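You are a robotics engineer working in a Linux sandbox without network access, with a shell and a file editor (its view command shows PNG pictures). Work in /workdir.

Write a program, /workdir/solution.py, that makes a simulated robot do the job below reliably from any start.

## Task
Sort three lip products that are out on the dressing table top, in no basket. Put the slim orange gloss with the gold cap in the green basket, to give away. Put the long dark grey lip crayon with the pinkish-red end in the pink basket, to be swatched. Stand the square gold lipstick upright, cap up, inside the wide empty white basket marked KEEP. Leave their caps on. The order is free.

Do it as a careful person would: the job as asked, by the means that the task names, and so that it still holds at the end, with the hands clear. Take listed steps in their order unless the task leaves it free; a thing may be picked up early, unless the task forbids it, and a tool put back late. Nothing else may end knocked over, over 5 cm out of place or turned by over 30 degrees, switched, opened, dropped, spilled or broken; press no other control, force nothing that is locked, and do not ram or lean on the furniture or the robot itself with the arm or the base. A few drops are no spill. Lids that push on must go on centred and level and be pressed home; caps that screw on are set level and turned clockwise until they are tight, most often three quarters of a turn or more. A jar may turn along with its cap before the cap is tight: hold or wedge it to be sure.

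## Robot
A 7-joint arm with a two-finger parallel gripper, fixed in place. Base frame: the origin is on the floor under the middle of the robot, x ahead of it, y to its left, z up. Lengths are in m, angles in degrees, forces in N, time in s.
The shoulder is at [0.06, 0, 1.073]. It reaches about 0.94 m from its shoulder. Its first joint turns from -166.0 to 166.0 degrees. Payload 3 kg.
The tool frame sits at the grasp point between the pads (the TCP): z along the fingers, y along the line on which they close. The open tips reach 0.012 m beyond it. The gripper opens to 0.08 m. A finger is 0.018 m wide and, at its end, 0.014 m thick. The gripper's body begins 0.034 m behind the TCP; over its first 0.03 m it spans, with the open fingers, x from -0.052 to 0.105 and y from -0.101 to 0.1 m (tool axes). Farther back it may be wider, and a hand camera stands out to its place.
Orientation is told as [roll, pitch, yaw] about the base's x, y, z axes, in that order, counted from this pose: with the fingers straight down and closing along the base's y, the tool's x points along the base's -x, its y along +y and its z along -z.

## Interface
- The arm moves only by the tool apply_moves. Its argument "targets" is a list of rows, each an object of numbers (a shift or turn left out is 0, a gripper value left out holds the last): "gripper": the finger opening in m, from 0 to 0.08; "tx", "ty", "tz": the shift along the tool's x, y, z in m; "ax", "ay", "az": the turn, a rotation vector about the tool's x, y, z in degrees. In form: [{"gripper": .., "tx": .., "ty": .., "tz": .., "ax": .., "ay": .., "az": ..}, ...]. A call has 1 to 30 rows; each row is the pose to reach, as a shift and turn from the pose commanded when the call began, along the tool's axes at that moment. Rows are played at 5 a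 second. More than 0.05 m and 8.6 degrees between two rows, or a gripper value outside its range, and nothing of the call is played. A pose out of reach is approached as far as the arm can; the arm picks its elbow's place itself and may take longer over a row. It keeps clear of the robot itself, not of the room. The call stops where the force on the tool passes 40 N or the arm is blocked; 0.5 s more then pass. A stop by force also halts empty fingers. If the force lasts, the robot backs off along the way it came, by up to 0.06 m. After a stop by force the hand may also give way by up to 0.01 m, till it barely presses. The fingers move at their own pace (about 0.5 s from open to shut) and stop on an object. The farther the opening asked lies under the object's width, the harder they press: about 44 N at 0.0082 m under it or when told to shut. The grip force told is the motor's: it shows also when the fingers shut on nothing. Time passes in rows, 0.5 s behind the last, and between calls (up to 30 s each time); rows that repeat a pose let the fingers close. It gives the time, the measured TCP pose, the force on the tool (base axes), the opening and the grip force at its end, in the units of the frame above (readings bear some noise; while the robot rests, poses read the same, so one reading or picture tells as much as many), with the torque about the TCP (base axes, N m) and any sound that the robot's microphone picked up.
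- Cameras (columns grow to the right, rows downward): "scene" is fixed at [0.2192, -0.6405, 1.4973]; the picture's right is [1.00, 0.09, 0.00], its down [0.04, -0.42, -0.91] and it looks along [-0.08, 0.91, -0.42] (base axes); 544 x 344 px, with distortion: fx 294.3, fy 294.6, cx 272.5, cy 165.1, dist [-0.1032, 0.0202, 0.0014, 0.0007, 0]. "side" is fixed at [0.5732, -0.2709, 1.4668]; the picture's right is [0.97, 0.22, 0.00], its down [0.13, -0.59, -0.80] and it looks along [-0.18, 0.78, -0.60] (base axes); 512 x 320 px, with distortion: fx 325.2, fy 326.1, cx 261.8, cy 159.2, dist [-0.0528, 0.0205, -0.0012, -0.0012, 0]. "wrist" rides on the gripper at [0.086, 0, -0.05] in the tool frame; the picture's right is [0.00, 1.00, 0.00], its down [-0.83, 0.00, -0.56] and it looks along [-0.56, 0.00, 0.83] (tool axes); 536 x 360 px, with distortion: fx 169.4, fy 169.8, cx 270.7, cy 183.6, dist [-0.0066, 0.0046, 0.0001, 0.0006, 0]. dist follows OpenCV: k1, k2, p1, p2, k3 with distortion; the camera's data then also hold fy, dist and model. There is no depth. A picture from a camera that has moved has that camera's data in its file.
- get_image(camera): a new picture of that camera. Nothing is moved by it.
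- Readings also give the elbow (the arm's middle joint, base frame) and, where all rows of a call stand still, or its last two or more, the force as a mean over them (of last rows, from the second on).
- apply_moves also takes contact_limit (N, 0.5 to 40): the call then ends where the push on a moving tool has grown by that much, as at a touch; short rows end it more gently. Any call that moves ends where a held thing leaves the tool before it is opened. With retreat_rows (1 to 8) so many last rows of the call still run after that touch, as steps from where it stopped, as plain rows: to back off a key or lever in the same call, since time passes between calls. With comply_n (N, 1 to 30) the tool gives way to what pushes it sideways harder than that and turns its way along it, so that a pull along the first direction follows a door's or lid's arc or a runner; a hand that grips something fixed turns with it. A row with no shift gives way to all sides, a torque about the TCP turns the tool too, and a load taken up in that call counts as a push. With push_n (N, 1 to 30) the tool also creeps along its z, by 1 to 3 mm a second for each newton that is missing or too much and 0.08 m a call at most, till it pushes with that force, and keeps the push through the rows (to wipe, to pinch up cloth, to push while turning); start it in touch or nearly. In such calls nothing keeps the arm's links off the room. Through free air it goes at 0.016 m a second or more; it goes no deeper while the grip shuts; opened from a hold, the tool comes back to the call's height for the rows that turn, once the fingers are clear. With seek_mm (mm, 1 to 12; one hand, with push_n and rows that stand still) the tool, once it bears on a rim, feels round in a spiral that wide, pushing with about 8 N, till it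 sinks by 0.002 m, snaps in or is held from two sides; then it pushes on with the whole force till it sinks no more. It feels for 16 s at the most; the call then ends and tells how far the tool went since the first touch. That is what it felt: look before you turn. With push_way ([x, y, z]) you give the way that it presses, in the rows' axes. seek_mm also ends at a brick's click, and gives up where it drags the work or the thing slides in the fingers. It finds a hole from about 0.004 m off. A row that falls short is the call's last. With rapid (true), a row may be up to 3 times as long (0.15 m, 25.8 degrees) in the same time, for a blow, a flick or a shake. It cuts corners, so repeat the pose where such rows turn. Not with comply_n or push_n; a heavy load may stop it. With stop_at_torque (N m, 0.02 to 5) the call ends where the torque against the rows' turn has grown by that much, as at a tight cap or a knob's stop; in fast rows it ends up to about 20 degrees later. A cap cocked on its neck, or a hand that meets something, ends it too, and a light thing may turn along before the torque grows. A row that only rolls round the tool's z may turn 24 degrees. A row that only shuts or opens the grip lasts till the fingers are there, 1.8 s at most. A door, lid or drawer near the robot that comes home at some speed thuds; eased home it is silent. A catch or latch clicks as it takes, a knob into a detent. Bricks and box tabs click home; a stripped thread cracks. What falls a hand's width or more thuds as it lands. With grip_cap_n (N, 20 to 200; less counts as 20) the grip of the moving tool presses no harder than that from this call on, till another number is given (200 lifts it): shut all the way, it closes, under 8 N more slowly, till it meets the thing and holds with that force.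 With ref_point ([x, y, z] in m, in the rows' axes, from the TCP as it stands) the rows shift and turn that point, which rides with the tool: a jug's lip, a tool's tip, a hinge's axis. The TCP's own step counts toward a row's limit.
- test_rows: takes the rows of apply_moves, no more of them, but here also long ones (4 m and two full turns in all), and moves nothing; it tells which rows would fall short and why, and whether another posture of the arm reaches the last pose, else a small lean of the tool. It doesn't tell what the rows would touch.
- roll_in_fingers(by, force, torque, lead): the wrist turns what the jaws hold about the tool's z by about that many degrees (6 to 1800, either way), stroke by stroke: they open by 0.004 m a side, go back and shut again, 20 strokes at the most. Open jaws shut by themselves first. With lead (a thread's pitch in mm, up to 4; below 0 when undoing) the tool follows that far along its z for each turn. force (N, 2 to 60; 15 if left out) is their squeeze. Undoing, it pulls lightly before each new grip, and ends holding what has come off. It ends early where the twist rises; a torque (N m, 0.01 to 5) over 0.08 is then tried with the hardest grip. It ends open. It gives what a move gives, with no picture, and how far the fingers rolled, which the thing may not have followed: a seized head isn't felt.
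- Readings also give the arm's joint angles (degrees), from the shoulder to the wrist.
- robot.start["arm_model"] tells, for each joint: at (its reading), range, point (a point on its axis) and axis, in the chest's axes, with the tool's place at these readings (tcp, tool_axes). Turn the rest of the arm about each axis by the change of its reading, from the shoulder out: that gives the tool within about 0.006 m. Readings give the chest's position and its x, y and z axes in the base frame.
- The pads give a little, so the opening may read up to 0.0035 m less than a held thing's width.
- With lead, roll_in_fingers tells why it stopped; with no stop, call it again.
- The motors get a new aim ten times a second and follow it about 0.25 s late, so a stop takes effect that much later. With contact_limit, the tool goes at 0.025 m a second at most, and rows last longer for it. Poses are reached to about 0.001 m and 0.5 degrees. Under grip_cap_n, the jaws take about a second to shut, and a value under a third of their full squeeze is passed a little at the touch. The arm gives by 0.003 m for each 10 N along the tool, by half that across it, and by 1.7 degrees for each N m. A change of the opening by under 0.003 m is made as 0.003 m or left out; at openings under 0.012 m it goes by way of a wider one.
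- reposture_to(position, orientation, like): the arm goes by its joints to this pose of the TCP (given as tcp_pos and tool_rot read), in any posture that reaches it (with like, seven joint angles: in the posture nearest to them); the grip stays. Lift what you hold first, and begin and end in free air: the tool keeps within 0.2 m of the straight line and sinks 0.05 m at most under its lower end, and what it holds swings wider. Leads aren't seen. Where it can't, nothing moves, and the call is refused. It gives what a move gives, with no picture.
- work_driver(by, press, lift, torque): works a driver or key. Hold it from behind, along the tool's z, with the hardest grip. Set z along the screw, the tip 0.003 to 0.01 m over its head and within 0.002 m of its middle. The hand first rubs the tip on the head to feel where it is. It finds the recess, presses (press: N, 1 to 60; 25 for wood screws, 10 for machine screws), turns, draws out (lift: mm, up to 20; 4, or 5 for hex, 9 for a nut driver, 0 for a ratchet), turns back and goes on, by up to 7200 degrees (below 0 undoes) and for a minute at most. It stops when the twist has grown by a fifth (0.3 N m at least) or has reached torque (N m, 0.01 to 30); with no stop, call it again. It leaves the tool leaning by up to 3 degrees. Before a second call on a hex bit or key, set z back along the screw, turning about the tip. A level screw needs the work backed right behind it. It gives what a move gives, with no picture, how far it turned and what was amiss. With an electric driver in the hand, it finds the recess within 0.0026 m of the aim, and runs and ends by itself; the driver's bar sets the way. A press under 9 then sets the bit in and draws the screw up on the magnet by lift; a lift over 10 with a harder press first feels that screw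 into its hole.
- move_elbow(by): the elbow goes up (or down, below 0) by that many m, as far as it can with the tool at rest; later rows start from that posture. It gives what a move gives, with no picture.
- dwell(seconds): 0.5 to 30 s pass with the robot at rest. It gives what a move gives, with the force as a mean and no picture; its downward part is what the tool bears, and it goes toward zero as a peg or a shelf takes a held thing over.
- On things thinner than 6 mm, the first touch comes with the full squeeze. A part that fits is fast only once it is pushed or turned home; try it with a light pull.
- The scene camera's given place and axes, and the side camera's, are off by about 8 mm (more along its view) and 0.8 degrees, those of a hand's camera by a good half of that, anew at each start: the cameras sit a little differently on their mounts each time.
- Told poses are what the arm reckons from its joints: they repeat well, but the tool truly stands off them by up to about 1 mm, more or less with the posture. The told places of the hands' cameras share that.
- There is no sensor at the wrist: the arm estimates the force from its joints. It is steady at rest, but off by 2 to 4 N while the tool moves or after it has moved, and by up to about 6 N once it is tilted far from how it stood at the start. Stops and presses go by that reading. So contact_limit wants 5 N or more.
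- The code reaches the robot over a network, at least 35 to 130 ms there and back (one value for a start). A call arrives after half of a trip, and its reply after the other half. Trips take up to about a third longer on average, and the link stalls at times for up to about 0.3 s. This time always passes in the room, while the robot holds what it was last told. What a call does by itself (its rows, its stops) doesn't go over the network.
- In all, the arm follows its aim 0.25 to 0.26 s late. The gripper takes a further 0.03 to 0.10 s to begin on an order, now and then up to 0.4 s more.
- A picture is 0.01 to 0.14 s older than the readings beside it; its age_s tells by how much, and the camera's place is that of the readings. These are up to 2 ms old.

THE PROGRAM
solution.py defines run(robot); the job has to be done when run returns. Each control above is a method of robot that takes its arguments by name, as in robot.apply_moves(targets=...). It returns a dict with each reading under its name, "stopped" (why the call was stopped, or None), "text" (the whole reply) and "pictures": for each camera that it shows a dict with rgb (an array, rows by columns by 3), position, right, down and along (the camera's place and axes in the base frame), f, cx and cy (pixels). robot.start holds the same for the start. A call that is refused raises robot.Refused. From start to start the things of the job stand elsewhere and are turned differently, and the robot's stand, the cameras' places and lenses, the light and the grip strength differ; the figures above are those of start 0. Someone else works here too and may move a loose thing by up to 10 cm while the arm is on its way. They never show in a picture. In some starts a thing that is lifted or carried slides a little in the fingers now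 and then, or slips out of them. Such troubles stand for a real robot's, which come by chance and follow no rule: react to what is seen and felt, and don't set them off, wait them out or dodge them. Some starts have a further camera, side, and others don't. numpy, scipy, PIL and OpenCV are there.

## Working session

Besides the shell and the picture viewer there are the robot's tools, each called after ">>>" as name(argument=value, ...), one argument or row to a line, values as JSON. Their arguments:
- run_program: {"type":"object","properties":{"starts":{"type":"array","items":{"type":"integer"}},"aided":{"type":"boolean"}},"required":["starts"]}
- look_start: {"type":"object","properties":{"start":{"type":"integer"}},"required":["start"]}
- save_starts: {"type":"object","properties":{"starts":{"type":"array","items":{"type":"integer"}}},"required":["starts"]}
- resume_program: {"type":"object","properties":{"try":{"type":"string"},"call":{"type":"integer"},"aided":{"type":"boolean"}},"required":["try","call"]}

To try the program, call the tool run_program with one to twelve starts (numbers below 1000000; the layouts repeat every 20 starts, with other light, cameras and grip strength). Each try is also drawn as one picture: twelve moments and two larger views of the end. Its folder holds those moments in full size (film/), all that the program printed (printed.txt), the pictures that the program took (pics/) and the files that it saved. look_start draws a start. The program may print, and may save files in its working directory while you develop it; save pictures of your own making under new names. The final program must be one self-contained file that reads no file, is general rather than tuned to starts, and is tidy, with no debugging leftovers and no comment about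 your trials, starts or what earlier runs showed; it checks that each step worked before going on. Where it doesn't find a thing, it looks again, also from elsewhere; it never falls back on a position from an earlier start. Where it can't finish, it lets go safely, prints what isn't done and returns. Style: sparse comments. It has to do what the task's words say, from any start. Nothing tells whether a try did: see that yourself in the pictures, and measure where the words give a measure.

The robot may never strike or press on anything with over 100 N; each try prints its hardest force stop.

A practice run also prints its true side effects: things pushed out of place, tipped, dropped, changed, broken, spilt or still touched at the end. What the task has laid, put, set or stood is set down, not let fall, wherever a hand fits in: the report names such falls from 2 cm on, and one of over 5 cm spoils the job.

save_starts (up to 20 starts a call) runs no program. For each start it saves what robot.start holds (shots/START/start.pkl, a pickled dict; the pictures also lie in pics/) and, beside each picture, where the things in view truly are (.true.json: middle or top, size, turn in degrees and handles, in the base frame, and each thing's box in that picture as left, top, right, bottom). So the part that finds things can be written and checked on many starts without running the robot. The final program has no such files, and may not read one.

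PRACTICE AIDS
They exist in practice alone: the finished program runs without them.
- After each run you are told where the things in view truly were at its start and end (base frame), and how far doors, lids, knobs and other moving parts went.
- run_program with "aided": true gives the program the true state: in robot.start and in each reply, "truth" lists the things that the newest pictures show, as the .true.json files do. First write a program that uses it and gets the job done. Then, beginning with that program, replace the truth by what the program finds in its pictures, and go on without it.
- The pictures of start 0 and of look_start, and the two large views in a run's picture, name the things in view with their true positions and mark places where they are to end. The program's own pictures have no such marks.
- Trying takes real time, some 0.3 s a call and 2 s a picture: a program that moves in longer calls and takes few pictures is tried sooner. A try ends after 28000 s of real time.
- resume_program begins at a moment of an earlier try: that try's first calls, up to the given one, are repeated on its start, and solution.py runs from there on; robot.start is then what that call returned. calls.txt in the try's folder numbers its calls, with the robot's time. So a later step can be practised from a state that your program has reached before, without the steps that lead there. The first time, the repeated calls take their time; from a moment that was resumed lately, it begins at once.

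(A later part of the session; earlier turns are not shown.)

```bash
cd /workdir; ls; ls dev runs; cat dev/p1_head.py
```

```text
dev
pics
runs
shots
solution.py
start0
dev:
base.py
calib.py
calib2.py
calib3.py
col.py
collect.py
data.py
handpic.py
mounts.pkl
ortho.py
ortho2.py
p1_head.py
p2_see.py
tsee.py

runs:
002_start10
003_start12
004_start0
005_start17
006_start20
006_start21
006_start22
006_start23
006_start24
006_start25
006_start26
006_start27
006_start28
006_start29
007_start29
008_start30
008_start31
008_start33
008_start34
008_start35
008_start36
008_start38
"""Sorts three lip products into their baskets, guided by the wrist camera."""
from dataclasses import dataclass, replace
from itertools import product

import cv2
import numpy as np
from scipy import ndimage
from scipy.optimize import least_squares, minimize
from scipy.spatial import ConvexHull
from scipy.spatial.transform import Rotation

UP = np.array([0.0, 0.0, 1.0])
TOOL_DOWN = np.diag([-1.0, 1.0, -1.0])
USUAL_TABLE_HEIGHT = 0.75
RIM_HEIGHT, RIM_RADIUS, FLOOR = 0.053, 0.003, 0.002
RIM_HALF_SIZE = {"green": (0.1245, 0.0385), "pink": (0.1245, 0.0385), "white": (0.125, 0.085)}
TIP, PALM = 0.0125, -0.0338


@dataclass(frozen=True)
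class Product:
    """A product's x axis points to its cap; `split` is where along it the colour changes."""
    name: str
    basket: str
    length: float
    radius: float
    split: float
    colours: tuple
    upright: bool = False


LIPSTICK = Product("square gold lipstick", "white", 0.086, 0.010, -0.012, ("gold", "gold"), True)
CRAYON = Product("dark grey lip crayon", "pink", 0.122, 0.007, -0.035, ("red", "dark"))
GLOSS = Product("orange gloss", "green", 0.0985, 0.0075, 0.019, ("orange", "tan"))
PRODUCTS = (LIPSTICK, CRAYON, GLOSS)


def turn(axis, degrees):
    angles = np.asarray(degrees, float)[..., None] * np.eye(3)["xyz".index(axis)]
    return Rotation.from_rotvec(angles, degrees=True).as_matrix()


def pose(position, rotation=np.eye(3)):
    position, rotation = np.asarray(position, float), np.asarray(rotation, float)
    out = np.zeros(np.broadcast_shapes(position.shape[:-1], rotation.shape[:-2]) + (4, 4))
    out[..., :3, :3], out[..., :3, 3], out[..., 3, 3] = rotation, position, 1
    return out


def shifted(poses, shift):
    return pose(poses[..., :3, 3] + shift, poses[..., :3, :3])


def apply(poses, points):
    return points @ np.swapaxes(poses[..., :3, :3], -1, -2) + poses[..., None, :3, 3]


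def heading(vector):
    return np.degrees(np.arctan2(vector[..., 1], vector[..., 0]))


def gap(a, b):
    """How far two poses are apart, in metres and degrees."""
    angle = Rotation.from_matrix(a[:3, :3].T @ b[:3, :3]).magnitude()
    return np.linalg.norm(a[:3, 3] - b[:3, 3]), np.degrees(angle)


def corners(*sections):
    """Corners of a convex solid given by rectangles (x0, x1, y0, y1, z)."""
    return np.array([(x, y, s[4]) for s in sections for x in s[:2] for y in s[2:4]])


def hand_parts(opening):
    """Convex parts of the hand in the tool frame: two fingers, palm, plug and camera."""
    y = opening / 2
    finger = corners((-0.009, 0.009, y, y + 0.014, TIP), (-0.0105, 0.0105, y, y + 0.0263, -0.024),
                     (-0.0105, 0.0105, y, y + 0.0263, PALM))
    palm = corners((-0.0175, 0.0175, -0.097, 0.097, PALM), (-0.022, 0.022, -0.104, 0.104, -0.045),
                   (-0.032, 0.032, -0.104, 0.104, -0.095), (-0.032, 0.032, -0.104, 0.104, -0.126))
    plug = corners((-0.053, -0.02, -0.018, 0.018, -0.045), (-0.053, -0.02, -0.018, 0.018, -0.085))
    camera = corners((0.08, 0.106, -0.017, 0.017, -0.044), (0.03, 0.118, -0.017, 0.017, -0.09))
    return [finger, finger * [1, -1, 1], palm, plug, camera]


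def outline(item, start=None, end=None, grow=0.0):
    """Corners of a product, or of a stretch of it, in its own frame."""
    sides = 4 if item.upright else 12
    angles = (np.arange(sides) + 0.5) * 2 * np.pi / sides
    reach = (item.radius + grow) / np.cos(np.pi / sides)
    ends = (-item.length / 2 - grow if start is None else start, item.length / 2 + grow if end is None else end)
    return np.array([(x, reach * np.cos(a), reach * np.sin(a)) for x in ends for a in angles])


def resting(item, x, y, yaw, level, standing=False):
    """Pose of a product that lies or stands on a surface at `level`."""
    if standing:
        return pose([x, y, level + item.length / 2], turn("z", yaw) @ turn("y", -90))
    return pose([x, y, level + item.radius], turn("z", yaw))


def stands(place):
    return abs(place[2, 0]) > 0.8


def rim_points(colour, spacing, inset=0.0):
    """Points along a basket's rim, in the basket's frame, with their outward normals."""
    half = RIM_HALF_SIZE[colour]
    points, normals = [], []
    for axis, sign in product((0, 1), (-1, 1)):
        span = half[1 - axis] - inset
        for along in np.linspace(-span, span, int(2 * span / spacing) + 2):
            normal = sign * np.eye(3)[axis]
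            points.append(normal * half[axis] + along * np.eye(3)[1 - axis] + RIM_HEIGHT * UP)
            normals.append(normal)
    return np.array(points), np.array(normals)


def inside(colour, basket, points, margin=0.0):
    local = apply(np.linalg.inv(basket), np.atleast_2d(points))
    return (np.abs(local[..., :2]) < np.array(RIM_HALF_SIZE[colour]) - margin).all(-1)
```

```bash
cd /workdir; cat dev/p2_see.py; cat dev/tsee.py dev/data.py dev/base.py dev/collect.py
```

```text
# ---------------------------------------------------------------- seeing

COLOUR_TESTS = {
    "red": lambda light, r, b: (r - 0.38, b + 0.15),
    "dark": lambda light, r, b: (0.3 * (-0.85 - light), 0.2 - r, b + 0.16),
    "orange": lambda light, r, b: (r - 0.25, -0.11 - b, b + 0.55),
    "tan": lambda light, r, b: (0.29 - r, 1.5 * (-0.12 - b), b + 0.46, 0.3 * (light + 1.1)),
    "gold": lambda light, r, b: (-0.3 - b, 0.42 - r, -0.9 * b - r - 0.12),
    "green": lambda light, r, b: (3 * (-(r + b) / 2 - 0.028), b + 0.2, 0.03 - r),
    "pink": lambda light, r, b: (2 * (r - 0.075), 0.35 - r, 2 * (b + 0.07), 0.3 * (light + 0.8)),
    "pale": lambda light, r, b: (0.3 * (light + 0.85), 0.27 - r, b + 0.16),
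    "bare": lambda light, r, b: (0.3 * (light + 0.45), 2 * (0.07 - abs(r)), 2 * (0.07 - abs(b))),
}


def sample(image, pixels, outside=0.0):
    """Bilinear values of a one-channel image at (x, y) pixels."""
    return ndimage.map_coordinates(image, [pixels[..., 1], pixels[..., 0]], order=1, cval=outside)


class View:
    """One wrist picture, with the tool's pose and the finger opening at which it was taken."""

    def __init__(self, picture, tool, opening):
        self.tool, self.opening = tool, opening
        self.log = np.log(cv2.GaussianBlur(picture["rgb"].astype("f4"), (0, 0), 0.6) + 4)
        self.focal = np.array([picture["f"], picture.get("fy", picture["f"])])
        self.centre = np.array([picture["cx"], picture["cy"]]) - 0.5
        self.dist = np.array(picture.get("dist", np.zeros(5)), float)
        axes = Rotation.from_matrix(np.c_[picture["right"], picture["down"], picture["along"]])
        self.camera = self.told = pose(picture["position"], axes.as_matrix())
        self.maps = {}

    def correct(self, mount):
        self.camera = self.told @ pose(mount[:3], Rotation.from_rotvec(mount[3:]).as_matrix())

    def develop(self, mount, cast):
        """Masks the hand and expresses the colours relative to the table top."""
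        self.correct(mount)
        self.seen = np.ones(self.log.shape[:2], "f4")
        for part in hand_parts(self.opening)[:3]:
            self.hide(apply(self.tool, part[part[:, 2] > -0.05]), 2)
        light = self.log.mean(2)
        self.colour = (light - np.percentile(light[self.seen > 0], 75),
                       self.log[..., 0] - self.log[..., 1] - cast[0], self.log[..., 2] - self.log[..., 1] - cast[1])
        return self

    def hide(self, points, border):
        hull = cv2.convexHull(self.project(points).round().astype("i4"))
        cv2.fillConvexPoly(self.seen, hull, 0)
        cv2.polylines(self.seen, [hull], True, 0, 2 * border)
        self.maps.clear()

    def project(self, points):
        local = (points - self.camera[:3, 3]) @ self.camera[:3, :3]
        flat = np.clip(local[..., :2] / np.maximum(local[..., 2:], 1e-3), -2.5, 2.5)
        k1, k2, p1, p2, k3 = self.dist
        square = (flat ** 2).sum(-1, keepdims=True)
        gain = 1 + square * (k1 + square * (k2 + square * k3)) + 2 * (flat @ [p2, p1])[..., None]
        return (flat * gain + square * [p2, p1]) * self.focal + self.centre

    def point_at(self, pixel, height):
        """Where the ray through a pixel meets a level plane."""
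        flat = cv2.undistortPoints(((pixel - self.centre) / self.focal).reshape(1, 1, 2), np.eye(3), self.dist)
        ray = self.camera[:3, :3] @ np.append(flat, 1)
        return self.camera[:3, 3] + ray * (height - self.camera[2, 3]) / min(ray[2], -1e-3)

    def shade(self, name):
        """From 1 where a pixel has that colour to -1 where it has not; 0 where the hand hides it."""
        if name == "any":
            return self.seen
        if name not in self.maps:
            margin = np.min(COLOUR_TESTS[name](*self.colour), 0)
            self.maps[name] = np.clip(margin / 0.07, -1, 1) * self.seen
        return self.maps[name]

    def integrate(self, names, points):
        """The area of a convex solid's silhouette, followed by the sums of shades over it."""
        hull = cv2.convexHull(self.project(points).astype("f4"))[:, 0].astype(float)
        (x0, y0), (x1, y1) = hull.T, np.roll(hull, 1, 0).T
        step = np.ptp(y0) / 48
        rows = y0.min() + step * (np.arange(48) + 0.5)
        share = (rows[:, None] - y0) / np.where(y1 == y0, 1e-9, y1 - y0)
        cross, hit = x0 + share * (x1 - x0), (share >= 0) & (share <= 1)
        span = np.array([np.where(hit, cross, x0.max()).min(1), np.where(hit, cross, x0.min()).max(1)])
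        pixels = np.stack([np.clip(span + 0.5, 0, self.seen.shape[1]), np.tile(rows, (2, 1))], -1)
        sums = [np.diff(span, axis=0).sum()]
        for name in names:
            if ("sum", name) not in self.maps:
                self.maps["sum", name] = np.pad(np.cumsum(self.shade(name), 1), ((0, 0), (1, 0)))
            sums.append(np.diff(sample(self.maps["sum", name], pixels), axis=0).sum())
        return np.array(sums) * step


def calibrate(views):
    """The camera's offset on its mount, from the dark finger pads, and the table's colour cast."""
    light = [view.log.mean(2) for view in views]
    steady = np.exp(np.max([image - np.percentile(image, 75) for image in light], 0))
    steady = cv2.GaussianBlur(steady, (0, 0), 0.7)
    y = views[0].opening / 2 + 0.0047
    pads = np.array([[0.0, -y, 0.003], [0.0, y, 0.003]])
    found = []
    for x, y in views[0].project(apply(views[0].tool, pads)).astype(int):
        window = np.zeros(steady.shape, bool)
        window[max(y - 50, 0):y + 50, max(x - 50, 0):x + 50] = True
        dark, bright = np.percentile(steady[window], [3, 60])
        blobs = ndimage.label(ndimage.binary_opening(window & (steady < 0.62 * dark + 0.38 * bright), iterations=3))[0]
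        blob = blobs == 1 + np.argmax(np.bincount(blobs.ravel(), minlength=2)[1:])
        found.append(ndimage.center_of_mass(ndimage.binary_fill_holes(blob))[::-1])
    spread = np.array([0.004, 0.004, 0.009, 0.007, 0.007, 0.007])

    def misfit(mount):
        for view in views:
            view.correct(mount)
        error = np.mean([view.project(apply(view.tool, pads)) for view in views], 0) - found
        return np.append(error / 0.5, mount / spread)

    mount = least_squares(misfit, np.zeros(6), x_scale=spread).x
    tints = []
    for view, image in zip(views, light):
        table = (image > np.percentile(image, 60)) & (view.develop(mount, (0, 0)).seen > 0)
        tints.append(np.c_[view.colour[1][table], view.colour[2][table]])
    return mount, np.median(np.vstack(tints), 0)


def climb(score, start, steps, tolerance=0.02):
    """Local maximum of a score, as (value, parameters)."""
    start, steps = np.asarray(start, float), np.asarray(steps, float)
    simplex = np.vstack([np.zeros(len(steps)), np.eye(len(steps))])
    best = minimize(lambda x: -score(start + x * steps), simplex[0], method="Nelder-Mead",
                    options={"initial_simplex": simplex, "xatol": tolerance, "fatol": np.inf, "maxfev": 400})
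    return -best.fun, start + best.x * steps


def likeness(item, place, views):
    """How well the pictures show the product's colours where it would be: -1 to 1."""
    total = weight = 0.0
    for view in views:
        cap_nearer = place[:3, 0] @ (view.camera[:3, 3] - place[:3, 3]) > item.split
        near, far = item.colours[::-1] if cap_nearer else item.colours
        area, seen, match = view.integrate(("any", far), apply(place, outline(item)))
        if near != far:
            stretch = outline(item, start=item.split) if cap_nearer else outline(item, end=item.split)
            _, gained, lost = view.integrate((near, far), apply(place, stretch))
            match += gained - lost
        if seen > 0.25 * area:
            total, weight = total + match / area, weight + seen / area
    return total / max(weight, 0.6)


def openness(item, place, views):
    """How much of the product's surroundings is pale, like the table or an empty basket: -1 to 1."""
    rings = sum(view.integrate(("any", "pale"), apply(place, outline(item, grow=0.02)))
                - view.integrate(("any", "pale"), apply(place, outline(item, grow=0.004))) for view in views)
    return rings[2] / max(rings[1], 1.0)


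def find_product(item, views, level, near=None, within=0.16):
    """The product's pose on a surface at `level`, or None."""
    seeds = []
    for view in views:
        count, _, stats, centres = cv2.connectedComponentsWithStats((view.shade(item.colours[0]) > 0).astype("u1"))
        for blob, standing in product(np.argsort(-stats[1:count, 4])[:12] + 1, {False, item.upright}):
            point = view.point_at(centres[blob], level + (item.length / 2 if standing else item.radius))
            wanted = np.hypot(*point[:2]) < 1.05 if near is None else np.hypot(*(point - near)[:2]) < within
            if stats[blob, 4] < 8 or not wanted:
                continue
            back = 0 if item.upright else (item.length / 2 - item.split) / 2
            yaws = np.arange(0, 90 if standing else 180 if item.upright else 360, 12.0)
            tries = [(*(point + back * turn("z", yaw)[:, 0])[:2], yaw) for yaw in yaws]
            best = max(tries, key=lambda t: likeness(item, resting(item, *t, level, standing), [view]))
            place = resting(item, *best, level, standing)
            seeds.append((likeness(item, place, views) + openness(item, place, [view]), best, standing))
    results = []
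    for _, start, standing in sorted(seeds, reverse=True)[:4]:
        for steps in ((0.004, 0.004, 6), (0.001, 0.001, 15 if standing else 2)):
            match, start = climb(lambda t: likeness(item, resting(item, *t, level, standing), views), start, steps)
        place = resting(item, *start, level, standing)
        room = openness(item, place, views)
        TRACE.append((item.name, round(match, 2), round(room, 2), standing, np.round(start, 3)))
        if match > 0.1 and room > 0.1:
            results.append((match + 0.3 * room, place))
    return max(results, key=lambda result: result[0])[1] if results else None


def rim_likeness(colour, basket, views):
    """Per rim point and view: how well it shows a bright tube with a darker inside, and if it is seen."""
    points, normals = rim_points(colour, 0.006, 0.012)
    points, normals = apply(basket, points), normals @ basket[:3, :3].T
    scores, seen = [], []
    for view in views:
        sight = points - view.camera[:3, 3]
        across = np.cross(np.cross(UP, normals), sight)
        across /= np.linalg.norm(across, axis=1, keepdims=True) * np.sign((across * normals).sum(1, keepdims=True) + 1e-9)
        blur = np.maximum(0.0015, 0.9 * np.linalg.norm(sight, axis=1) / view.focal[0])[:, None]
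        offsets = (-RIM_RADIUS - blur, np.minimum(blur - RIM_RADIUS, 0), np.maximum(RIM_RADIUS - blur, 0), RIM_RADIUS + blur)
        pixels = view.project(np.array([points + offset * across for offset in offsets]))
        light, r, b = (sample(channel, pixels) for channel in view.colour)
        tint = {"green": -(r + b) / 2, "pink": r / 2, "white": 0 * r}[colour]
        inner = np.tanh((light[1] - light[0]) / 0.15)
        outer = np.tanh((np.abs(light[2] - light[3]) + 4 * (tint[2] - tint[3])) / 0.25)
        seen.append(sample(view.seen, pixels).min(0))
        scores.append((inner + outer) / 2 * seen[-1])
    return np.array(scores), np.array(seen)


def fit_basket(colour, basket, views, step, free_height=False):
    """Refines a basket's pose; returns it with its likeness."""
    def moved(t):
        return basket @ pose([t[0], t[1], t[3] if free_height else 0], turn("z", t[2]))

    def score(t):
        scores, seen = rim_likeness(colour, moved(t), views)
        return scores.sum() / max(seen.sum(), 30) - 20 * t[0] ** 2

    steps = np.array([step, step, 500 * step, step][:3 + free_height])
    match, best = climb(score, 0 * steps, steps)
    match, best = climb(score, best, steps / 3)
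    return moved(best), match


def tinted(colour, basket, views):
    """How much of a basket's floor and rim has that basket's colour: -1 to 1."""
    points = rim_points(colour, 0.02)[0]
    points = apply(basket, np.vstack([points, points * [0.85, 0.5, 0.05]]))
    shade = "bare" if colour == "white" else colour
    pixels = [view.project(points) for view in views]
    return (sum(sample(view.shade(shade), at).sum() for view, at in zip(views, pixels))
            / max(sum(sample(view.seen, at).sum() for view, at in zip(views, pixels)), 10))


def find_basket(colour, views, level, near=None, free_height=False):
    """The basket's pose, from its rim's outline in a top-down projection of the pictures, or None."""
    cell = 0.003
    middle, reach = (np.array([0.35, 0.5]), 0.75) if near is None else (near[:2], 0.3)
    ticks = np.arange(-round(reach / cell), round(reach / cell) + 1) * cell
    plane = np.dstack([*(np.meshgrid(ticks, ticks) + middle[:, None, None]), np.full((len(ticks),) * 2, level + RIM_HEIGHT)])
    layers, weight = 0, 0
    for view in views:
        pixels = view.project(plane).astype("f4")
        light, seen, tint = (cv2.remap(image, pixels, None, cv2.INTER_LINEAR)
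                             for image in (view.colour[0], view.seen, view.shade("bare" if colour == "white" else colour)))
        seen = cv2.erode(seen, np.ones((5, 5)))
        light = cv2.GaussianBlur(light, (0, 0), 0.7)
        ridges = []
        for angle in np.radians(np.arange(0, 180, 15)):
            ahead, behind = (ndimage.shift(light, sign * np.array([np.cos(angle), -np.sin(angle)]), order=1) for sign in (2, -2))
            ridges.append(np.tanh((light - np.minimum(ahead, behind)) / 0.12) * (light > np.maximum(ahead, behind) - 0.1))
        ridges = np.array(ridges) - np.roll(ridges, 6, 0) * 0.7
        layers, weight = layers + np.array([*ridges, tint]) * seen, weight + seen
    layers = [cv2.GaussianBlur(layer, (0, 0), 0.8) for layer in (layers / np.maximum(weight, 1)).astype("f4")]
    long, wide = (round(half / cell) for half in RIM_HALF_SIZE[colour])
    seeds, size = [], len(ticks)
    for yaw in range(0, 180, 3):
        warp = cv2.getRotationMatrix2D((size // 2, size // 2), yaw, 1)
        sides, ends, tint = (cv2.warpAffine(layers[k], warp, (size, size)) for k in (round(yaw / 15) % 12, round(yaw / 15 + 6) % 12, 12))
        sides, ends = cv2.blur(sides, (2 * long - 5, 1)), cv2.blur(ends, (1, 2 * wide - 5))
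        score = (np.roll(sides, wide, 0) + np.roll(sides, -wide, 0) + np.roll(ends, long, 1) + np.roll(ends, -long, 1)) / 4
        score += np.minimum(cv2.blur(tint, (2 * long + 1, 2 * wide + 1)), 0.1 if colour == "white" else 1)
        row, column = np.unravel_index(score.argmax(), score.shape)
        offset = turn("z", yaw)[:2, :2] @ ticks[[column, row]]
        seeds.append((score.max(), pose([*(middle + offset), level], turn("z", yaw))))
    seeds.sort(key=lambda seed: -seed[0])
    basket, match = max((fit_basket(colour, seed, views, 0.003, free_height) for _, seed in seeds[:3]), key=lambda fit: fit[1])
    tint = tinted(colour, basket, views)
    TRACE.append((colour, round(float(seeds[0][0]), 2), round(match, 2), round(tint, 2)))
    return basket if match > 0.25 and tint > 0 else None
TRACE = []
import sys, time; sys.path.insert(0, 'dev')
exec(open('dev/p1_head.py').read() + open('dev/p2_see.py').read())
from data import *
np.set_printoptions(precision=1, suppress=True, linewidth=220)
def err(P, t, m):
    if P is None: return 'NONE'
    ax = P[:3, 2] if stands(P) else P[:3, 0]
    d = turn('z', -np.degrees(t[2]))[:2, :2] @ (P[:2, 3] - t[:2]) * 1e3
    return '%5.1f %5.1f %5.1f' % (*d, (heading(ax) - np.degrees(t[2]) + m/2) % m - m/2)
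def load(L):
    V = [View(o['pictures']['wrist'], pose(o['p'], o['R']), o['w']) for o in L]
    mount, cast = calibrate(V[:6])
    for v in V: v.develop(mount, cast)
    return V, mount, cast
if __name__ == '__main__':
  for s, L in sets():
    if len(sys.argv) > 2 and s not in sys.argv[2:]: continue
    T = truth(L); t0 = time.time()
    V, mount, cast = load(L); tag = {o['tag']: v for o, v in zip(L[::-1], V[::-1])}
    line = s + ' '
    if sys.argv[1] == 'b':
      for c, n in (('green', 'give away basket'), ('pink', 'to swatch basket'), ('white', 'keep basket')):
        B = find_basket(c, V[:6], 0.75, free_height=True)
        line += '| %s %s z%5.1f %s' % (c[0], err(B, T[c], 180), 0 if B is None else (B[2, 3] - .75)*1e3, [float(x) for x in TRACE[-1][1:]])
        if B is not None:
            B[2, 3] = .75; B, m = fit_basket(c, B, [tag[n]], 0.002); line += ' N %s %.2f' % (err(B, T[c], 180), m)
    else:
      for it, k, n, m in ((LIPSTICK, 'lipstick', 'square lipstick', 90), (CRAYON, 'crayon', 'lip crayon', 360), (GLOSS, 'gloss', 'lip gloss', 360)):
        TRACE.clear(); P = find_product(it, V[:6], 0.75); b = max(TRACE, key=lambda t: t[1])
        line += '| %s %s %.2f %.2f' % (k[0], err(P, T[k], m), b[1], b[2])
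        TRACE.clear(); P = find_product(it, [tag[n]], 0.75, np.append(T[k][:2], 0)); b = max(TRACE, key=lambda t: t[1])
        line += ' N %s %.2f %.2f' % (err(P, T[k], m), b[1], b[2])
    print(line, '%.0fs' % (time.time() - t0), flush=True)
import pickle, glob, numpy as np
def sets(pat='runs/00[68]_*/log.pkl'):
    for f in sorted(glob.glob(pat)):
        L = pickle.load(open(f, 'rb'))
        yield f.split('/')[1][-2:], L
def truth(L):
    T = L[-1]['T']; out = {}
    for n, k in (('green', 'give away basket'), ('pink', 'to swatch basket'), ('white', 'keep basket'), ('lipstick', 'square lipstick')):
        t = T[k]; c = t.get('centre', t.get('top')); out[n] = np.array([c[0], c[1], np.radians(t['yaw'])])
    for n, k, off in (('gloss', 'lip gloss', 0.01425), ('crayon', 'lip crayon', 0.002)):
        t = T[k]; a = np.radians(t['yaw'] + 90); out[n] = np.array([t['centre'][0] + off*np.cos(a), t['centre'][1] + off*np.sin(a), a])
    return out
import pickle
import numpy as np
from scipy.spatial.transform import Rotation as Rot, Slerp

R0 = np.diag([-1.0, 1.0, -1.0])

def ori(yaw, pitch=0.0, roll=0.0):
    return Rot.from_euler('z', yaw, degrees=True).as_matrix() @ R0 @ Rot.from_euler('yx', [pitch, roll], degrees=True).as_matrix()

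class Arm:
    def __init__(s, robot):
        s.r = robot; s.take(robot.start)
    def take(s, o):
        s.o = o
        s.p = np.array(o['tcp_pos'], float)
        s.R = Rot.from_euler('xyz', o['tool_rot'], degrees=True).as_matrix() @ R0
        return o
    def rows(s, p, R, step=0.04, turn=7.5):
        d = s.R.T @ (np.array(p) - s.p)
        w = Rot.from_matrix(s.R.T @ R).as_rotvec(degrees=True)
        n = max(1, int(np.ceil(max(np.linalg.norm(d) / step, np.linalg.norm(w) / turn))))
        return [dict(zip(('tx','ty','tz','ax','ay','az'), map(float, np.r_[d, w] * k / n))) for k in range(1, n + 1)]
    def go(s, p, R, step=0.04, turn=7.5, **kw):
        while True:
            rows = s.rows(p, R, step, turn)
            o = s.take(s.r.apply_moves(targets=rows[:30], **kw))
            if len(rows) <= 30 or o['stopped']:
                return o
    def grip(s, w, **kw):
        return s.take(s.r.apply_moves(targets=[{'gripper': w}], **kw))
import pickle
import numpy as np
from scipy.spatial.transform import Rotation as Rot, Slerp

R0 = np.diag([-1.0, 1.0, -1.0])

def ori(yaw, pitch=0.0, roll=0.0):
    return Rot.from_euler('z', yaw, degrees=True).as_matrix() @ R0 @ Rot.from_euler('yx', [pitch, roll], degrees=True).as_matrix()

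class Arm:
    def __init__(s, robot):
        s.r = robot; s.take(robot.start)
    def take(s, o):
        s.o = o
        s.p = np.array(o['tcp_pos'], float)
        s.R = Rot.from_euler('xyz', o['tool_rot'], degrees=True).as_matrix() @ R0
        return o
    def rows(s, p, R, step=0.04, turn=7.5):
        d = s.R.T @ (np.array(p) - s.p)
        w = Rot.from_matrix(s.R.T @ R).as_rotvec(degrees=True)
        n = max(1, int(np.ceil(max(np.linalg.norm(d) / step, np.linalg.norm(w) / turn))))
        return [dict(zip(('tx','ty','tz','ax','ay','az'), map(float, np.r_[d, w] * k / n))) for k in range(1, n + 1)]
    def go(s, p, R, step=0.04, turn=7.5, **kw):
        while True:
            rows = s.rows(p, R, step, turn)
            o = s.take(s.r.apply_moves(targets=rows[:30], **kw))
            if len(rows) <= 30 or o['stopped']:
                return o
    def grip(s, w, **kw):
        return s.take(s.r.apply_moves(targets=[{'gripper': w}], **kw))

SURVEY = [(88, 0.66, 1.02, 0, 10, 0), (72, 0.64, 0.99, -45, 5, 0), (60, 0.62, 1.04, 45, 25, 0),
          (46, 0.66, 1.02, -15, -10, 0), (33, 0.62, 0.99, 50, 10, 0), (18, 0.66, 1.02, 0, 15, 0)]

def run(robot):
    a = Arm(robot)
    log = []
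    T = {}
    def upd(o):
        for t in o.get('truth', []):
            T[t['name']] = t
    upd(robot.start)
    def shot(tag):
        a.take(robot.dwell(seconds=0.5)); o = robot.get_image(camera='wrist'); o['tag'] = tag; o['p'] = a.p; o['R'] = a.R; o['w'] = a.o['gripper_width']; log.append(o); upd(o); o['T'] = dict(T); return o
    def pos(n):
        return np.array(T[n].get('centre', T[n].get('top')))
    def near(y, az, m=180):
        return az + (y - az + m/2) % m - m/2
    S = SURVEY if a.p[1] > a.p[0] else SURVEY[::-1]
    for az, r, z, y, p, q in S:
        a.go([0.06 + r*np.cos(np.radians(az)), r*np.sin(np.radians(az)), z], ori(az + y, p, q)); shot('survey')
    for n in ('give away basket', 'keep basket', 'square lipstick', 'lip crayon', 'lip gloss', 'to swatch basket'):
        k = pos(n); az = np.degrees(np.arctan2(k[1], k[0] - 0.06)); r = np.hypot(k[0] - 0.06, k[1])
        if r > 0.78:
            k[:2] -= (r - 0.78) * np.array([np.cos(np.radians(az)), np.sin(np.radians(az))])
        y = near(T[n]['yaw'] + (0 if n in ('give away basket', 'to swatch basket') else 90), az)
        a.go([k[0], k[1], 0.89], ori(y)); shot(n)
        if n == 'lip crayon':
            a.go([k[0], k[1], 0.86], ori(y + 25, 15)); shot(n)
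    a.go([0.3, 0.3, 1.1], ori(45, 30))
    pickle.dump(log, open('log.pkl', 'wb'))
```

View /workdir/start0/pics/000_side.png

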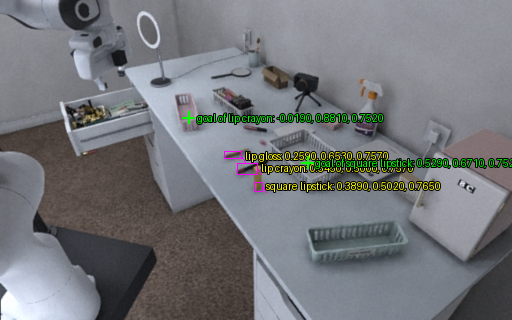

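```bash
cd /workdir; ls runs/008_start38 runs/008_start38/pics shots shots/18 shots/18/pics; cat shots/18/pics/*wrist.true.json | head -c 3500; cat runs/005_start17/printed.txt | head -80
```

```text
runs/008_start38:
calls.txt
film
film.png
log.pkl
pics
printed.txt
solution.py

runs/008_start38/pics:
000_scene.json
000_scene.png
000_side.json
000_side.png
000_wrist.json
000_wrist.png
003_wrist.json
003_wrist.png
007_wrist.json
007_wrist.png
011_wrist.json
011_wrist.png
014_wrist.json
014_wrist.png
018_wrist.json
018_wrist.png
021_wrist.json
021_wrist.png
025_wrist.json
025_wrist.png
028_wrist.json
028_wrist.png
032_wrist.json
032_wrist.png
035_wrist.json
035_wrist.png
039_wrist.json
039_wrist.png
042_wrist.json
042_wrist.png
046_wrist.json
046_wrist.png

shots:
0
1
10
11
12
13
14
15
16
17
18
19
2
3
4
5
6
7
8
9

shots/18:
pics
start.pkl

shots/18/pics:
000_scene.json
000_scene.png
000_scene.true.json
000_side.json
000_side.png
000_side.true.json
000_wrist.json
000_wrist.png
000_wrist.true.json
{"time_s": 0.0, "things": [{"name": "lip gloss", "centre": [0.33, 0.583, 0.757], "size": [0.015, 0.015, 0.07], "yaw": -47.0, "tilt": 90, "foot_top_z": [0.749, 0.766], "box": [394, 84, 413, 114]}, {"name": "give away basket", "top": [0.803, 0.333, 0.752], "size": [0.233, 0.061], "yaw": -103.0}, {"name": "lip crayon", "centre": [0.416, 0.529, 0.757], "size": [0.014, 0.014, 0.118], "yaw": -45.0, "tilt": 90, "foot_top_z": [0.749, 0.766], "box": [346, 121, 369, 149]}, {"name": "to swatch basket", "top": [0.238, 0.607, 0.752], "size": [0.233, 0.061], "yaw": -136.0}, {"name": "square lipstick", "centre": [0.46, 0.431, 0.765], "size": [0.02, 0.02, 0.031], "yaw": -45.0, "tilt": 0, "foot_top_z": [0.75, 0.781], "box": [311, 154, 323, 165]}, {"name": "keep basket", "top": [0.6, 0.6, 0.752], "size":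 [0.234, 0.154], "yaw": -45.0}, {"name": "square lipstick cap", "centre": [0.46, 0.431, 0.809], "size": [0.02, 0.02, 0.055], "yaw": -45.0, "tilt": 0, "foot_top_z": [0.781, 0.836], "box": [314, 160, 332, 183]}, {"name": "lip crayon cap", "centre": [0.444, 0.557, 0.757], "size": [0.014, 0.014, 0.048], "yaw": -45.0, "tilt": 90, "foot_top_z": [0.749, 0.766], "box": [364, 146, 379, 163]}, {"name": "lip gloss wand cap", "centre": [0.345, 0.596, 0.757], "size": [0.015, 0.015, 0.086], "yaw": -47.0, "tilt": 90, "foot_top_z": [0.749, 0.766], "box": [404, 110, 419, 128]}, {"name": "to swatch basket", "centre": [0.238, 0.607, 0.778], "size": [0.255, 0.083, 0.056], "yaw": -136.0, "tilt": 0, "foot_top_z": [0.75, 0.806], "handles": [[0.327, 0.694, 0.804], [0.148, 0.52, 0.804]], "box": [397, -7, 524, 119]}]}down 13.0 None [0.4238, 0.3958, 0.8115] [-0.1, 0.0, 45.3] [0.5, 0.0, 1.9] [-0.08, 0.0, 0.13] 0.05 0.0 []
grip 14.6 None [0.4237, 0.3958, 0.8117] [-0.1, -0.1, 45.3] [0.6, 0.0, 1.9] [-0.06, 0.01, 0.13] 0.0191 24.6 []
lift 16.1 None [0.4249, 0.3958, 0.8897] [0.3, 0.2, 44.8] [-0.3, 0.9, -0.7] [-0.15, -0.07, 0.04] 0.0191 24.8 []
over 18.3 None [0.543, 0.5448, 0.8907] [-0.1, 0.1, 44.9] [1.2, -0.9, 0.5] [0.05, 0.03, -0.03] 0.0191 24.8 []
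low 20.0 None [0.5444, 0.5442, 0.8245] [-0.1, 0.0, 45.4] [-0.3, 0.4, 1.1] [-0.02, -0.12, 0.0] 0.0191 24.4 []
touch 22.4 stopped in row 9: the force on the tool changed by as much as was asked; the commanded pose now lies on the row's line, as far along as the tool got [0.5445, 0.5442, 0.8144] [-0.1, 0.1, 44.9] [-0.8, -0.2, 1.8] [-0.04, -0.13, 0.04] 0.0191 25.3 []
time_s: 22.4
tcp_pos: [0.5445, 0.5442, 0.8144]
tool_rot: [-0.1, 0.1, 44.9]
contact_force: [-0.8, -0.2, 1.8]
torque: [-0.04, -0.13, 0.04]
gripper_width: 0.0191
finger_force: 25.3
joint angles: [51.2, 50.6, -3.7, 80.3, 3.6, 49.3, 1.6]
elbow: [0.25, 0.2282, 1.2101]
joints allow a turn about the tool's z of: [130.0, -230.0]
chest position: [0.0, -0.0001, 1.073]
chest axes: [[1.0, 0.0, 0.0], [0.0, 1.0, 0.0], [0.0, 0.0, 1.0]]
stopped in row 9: the force on the tool changed by as much as was asked; the commanded pose now lies on the row's line, as far along as the tool got
open 23.5 None [0.5445, 0.5442, 0.8143] [-0.1, 0.1, 44.9] [-0.7, 0.0, 1.1] [-0.04, -0.15, 0.04] 0.05 0.1 []
{'name': 'square lipstick', 'centre': [0.545, 0.544, 0.768], 'size': [0.02, 0.02, 0.031], 'yaw': -45.0, 'tilt': 0, 'foot_top_z': [0.752, 0.783]} {'name': 'square lipstick cap', 'centre': [0.545, 0.544, 0.811], 'size': [0.02, 0.02, 0.055], 'yaw': -45.0, 'tilt': 0, 'foot_top_z': [0.784, 0.838]}
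low 30.5 None [0.3826, 0.4945, 0.7719] [-0.2, -0.1, 44.7] [-0.1, -0.2, 1.2] [-0.06, -0.09, 0.01] 0.0351 0.0 []
touch 32.5 stopped in row 7: the force on the tool changed by as much as was asked; the commanded pose now lies on the row's line, as far along as the tool got [0.3827, 0.4952, 0.7633] [0.2, 0.1, 44.8] [-0.4, -1.3, 2.5] [0.03, -0.02, 0.02] 0.0351 0.1 []
up 33.3 None [0.3827, 0.4953, 0.7633] [0.2, 0.1, 44.8] [-0.2, -1.2, 2.2] [0.04, -0.01, 0.02] 0.0351 0.0 []
grip 34.8 None [0.3823, 0.4951, 0.7632] [0.0, -0.1, 45.1] [-0.2, 0.1, 1.5] [0.05, -0.01, 0.09] 0.0134 24.7 []
lift 36.6 None [0.3815, 0.4954, 0.87] [-0.1, 0.0, 45.1] [0.2, -0.1, -0.6] [0.08, -0.1, 0.01] 0.0134 24.3 []
over 39.9 None [0.0601, 0.6817, 0.8712] [-0.1, -0.1, 108.7] [1.5, 0.4, 0.6] [-0.06, 0.04, 0.02] 0.0134 25.3 []
low 41.4 None [0.0592, 0.6797, 0.7989] [0.0, -0.1, 109.1] [-0.4, 0.5, 2.8] [-0.12, -0.13, 0.08] 0.0134 25.4 []
touch 45.4 stopped in row 17: the force on the tool changed by as much as was asked; the commanded pose now lies on the row's line, as far along as the tool got [0.0589, 0.6801, 0.773] [0.0, 0.2, 109.2] [0.8, 0.3, 1.5] [-0.19, 0.01, -0.03] 0.0134 25.0 []
{'name': 'lip crayon', 'centre': [0.059, 0.678, 0.767], 'size': [0.014, 0.014, 0.118], 'yaw': 19.0, 'tilt': 90, 'foot_top_z': [0.758, 0.776]} {'name': 'to swatch basket', 'centre': [0.06, 0.681, 0.778], 'size': [0.255, 0.083, 0.056], 'yaw': -71.0, 'tilt': 0, 'foot_top_z': [0.75, 0.806], 'handles': [[0.019, 0.799, 0.804], [0.101, 0.564, 0.804]]}
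open 46.8 None [0.0585, 0.6788, 0.7729] [0.0, 0.2, 109.2] [1.0, 0.5, 0.2] [-0.2, 0.09, -0.05] 0.0187 0.1 []
{'name': 'lip crayon', 'centre': [0.059, 0.677, 0.76], 'size': [0.014, 0.014, 0.118], 'yaw': 19.0, 'tilt': 90, 'foot_top_z': [0.751, 0.768]} {'name': 'to swatch basket', 'centre': [0.058, 0.679, 0.778], 'size': [0.255, 0.083, 0.056], 'yaw': -71.0, 'tilt': 0, 'foot_top_z': [0.75, 0.806], 'handles': [[0.017, 0.797, 0.804], [0.099, 0.562, 0.804]]}
up 48.6 None [0.0597, 0.6803, 0.8798] [0.0, 0.1, 108.7] [0.9, 0.7, 0.7] [-0.12, 0.08, 0.02] 0.0187 0.1 []
{'name': 'lip crayon', 'centre': [0.06, 0.679, 0.866], 'size': [0.014, 0.014, 0.118], 'yaw': 19.0, 'tilt': 90, 'foot_top_z': [0.857, 0.874]} {'name': 'to swatch basket', 'centre': [0.059, 0.681, 0.884], 'size': [0.255, 0.083, 0.056], 'yaw': -71.0, 'tilt': 0, 'foot_top_z': [0.856, 0.913], 'handles': [[0.019, 0.799, 0.91], [0.1, 0.563, 0.91]]}
low 65.5 stopped in row 2: the force on the tool passed its limit at 40 N (the readings are from after the stop); the commanded pose is now the measured one [0.3052, 0.5562, 0.7874] [0.0, -0.1, 43.1] [1.0, 0.4, 0.9] [-0.08, 0.0, -0.03] 0.0191 0.2 []
touch 66.6 stopped in row 3: the force on the tool changed by as much as was asked; the commanded pose now lies on the row's line, as far along as the tool got [0.3052, 0.5564, 0.7874] [0.0, -0.1, 43.0] [0.4, 0.6, 1.2] [-0.14, -0.03, -0.05] 0.0191 0.1 []
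up 69.5 stopped in row 12: the force on the tool passed its limit at 43 N (the readings are from after the stop); the commanded pose is now the measured one [0.3063, 0.5602, 0.7872] [0.2, -0.5, 43.1] [-0.4, -1.7, 5.6] [-0.09, 0.08, -0.04] 0.0191 0.1 []
grip 71.1 None [0.3064, 0.5606, 0.7873] [0.2, -0.5, 43.1] [0.1, -1.0, 4.7] [0.03, -0.04, -0.06] 0.0132 25.3 []
lift 72.7 None [0.3052, 0.5555, 0.8689] [-0.1, -0.2, 43.1] [0.3, 0.1, -0.9] [-0.03, 0.02, -0.07] 0.0132 25.1 []
over 74.7 stopped in row 8: the held thing left the tool; the commanded pose is now the measured one [0.4264, 0.3938, 0.8693] [0.4, -0.2, 60.4] [-0.4, -0.5, 0.8] [-0.07, -0.17, 0.01] 0.0 17.9 []
low 78.2 None [0.5794, 0.1919, 0.7996] [0.2, 0.1, 82.0] [0.5, 1.0, -0.2] [-0.08, -0.13, 0.03] 0.0 17.8 []
touch 80.7 stopped in row 10: the force on the tool changed by as much as was asked; the commanded pose now lies on the row's line, as far along as the tool got [0.5799, 0.1927, 0.7849] [0.1, 0.1, 81.9] [0.1, 1.2, -1.7] [-0.11, -0.11, -0.05] 0.0 17.5 []
{'name': 'lip gloss', 'centre': [0.296, 0.551, 0.757], 'size': [0.015, 0.015, 0.07], 'yaw': -47.0, 'tilt': 90, 'foot_top_z': [0.749, 0.766]} {'name': 'give away basket', 'centre': [0.649, 0.191, 0.778], 'size': [0.255, 0.083, 0.056], 'yaw': -77.0, 'tilt': 0, 'foot_top_z': [0.75, 0.806], 'handles': [[0.62, 0.312, 0.804], [0.677, 0.07, 0.804]]}
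open 82.0 None [0.5798, 0.1927, 0.7848] [0.1, 0.1, 81.9] [0.1, 1.3, -1.6] [-0.1, -0.11, -0.06] 0.019 0.0 []
{'name': 'lip gloss', 'centre': [0.296, 0.551, 0.757], 'size': [0.015, 0.015, 0.07], 'yaw': -47.0, 'tilt': 90, 'foot_top_z': [0.749, 0.766]} {'name': 'give away basket', 'centre': [0.663, 0.19, 0.778], 'size': [0.255, 0.083, 0.056], 'yaw': -77.0, 'tilt': 0, 'foot_top_z': [0.75, 0.806], 'handles': [[0.634, 0.311, 0.804], [0.691, 0.068, 0.804]]}
up 83.7 None [0.5775, 0.1913, 0.8803] [-0.1, 0.0, 81.9] [0.0, -0.7, -0.1] [-0.06, 0.05, -0.18] 0.019 0.1 []
{'name': 'lip gloss', 'centre': [0.296, 0.551, 0.757], 'size': [0.015, 0.015, 0.07], 'yaw': -47.0, 'tilt': 90, 'foot_top_z': [0.749, 0.766]} {'name': 'give away basket', 'centre': [0.663, 0.19, 0.778], 'size': [0.255, 0.083, 0.056], 'yaw': -77.0, 'tilt': 0, 'foot_top_z': [0.75, 0.806], 'handles': [[0.634, 0.311, 0.804], [0.691, 0.068, 0.804]]}
```

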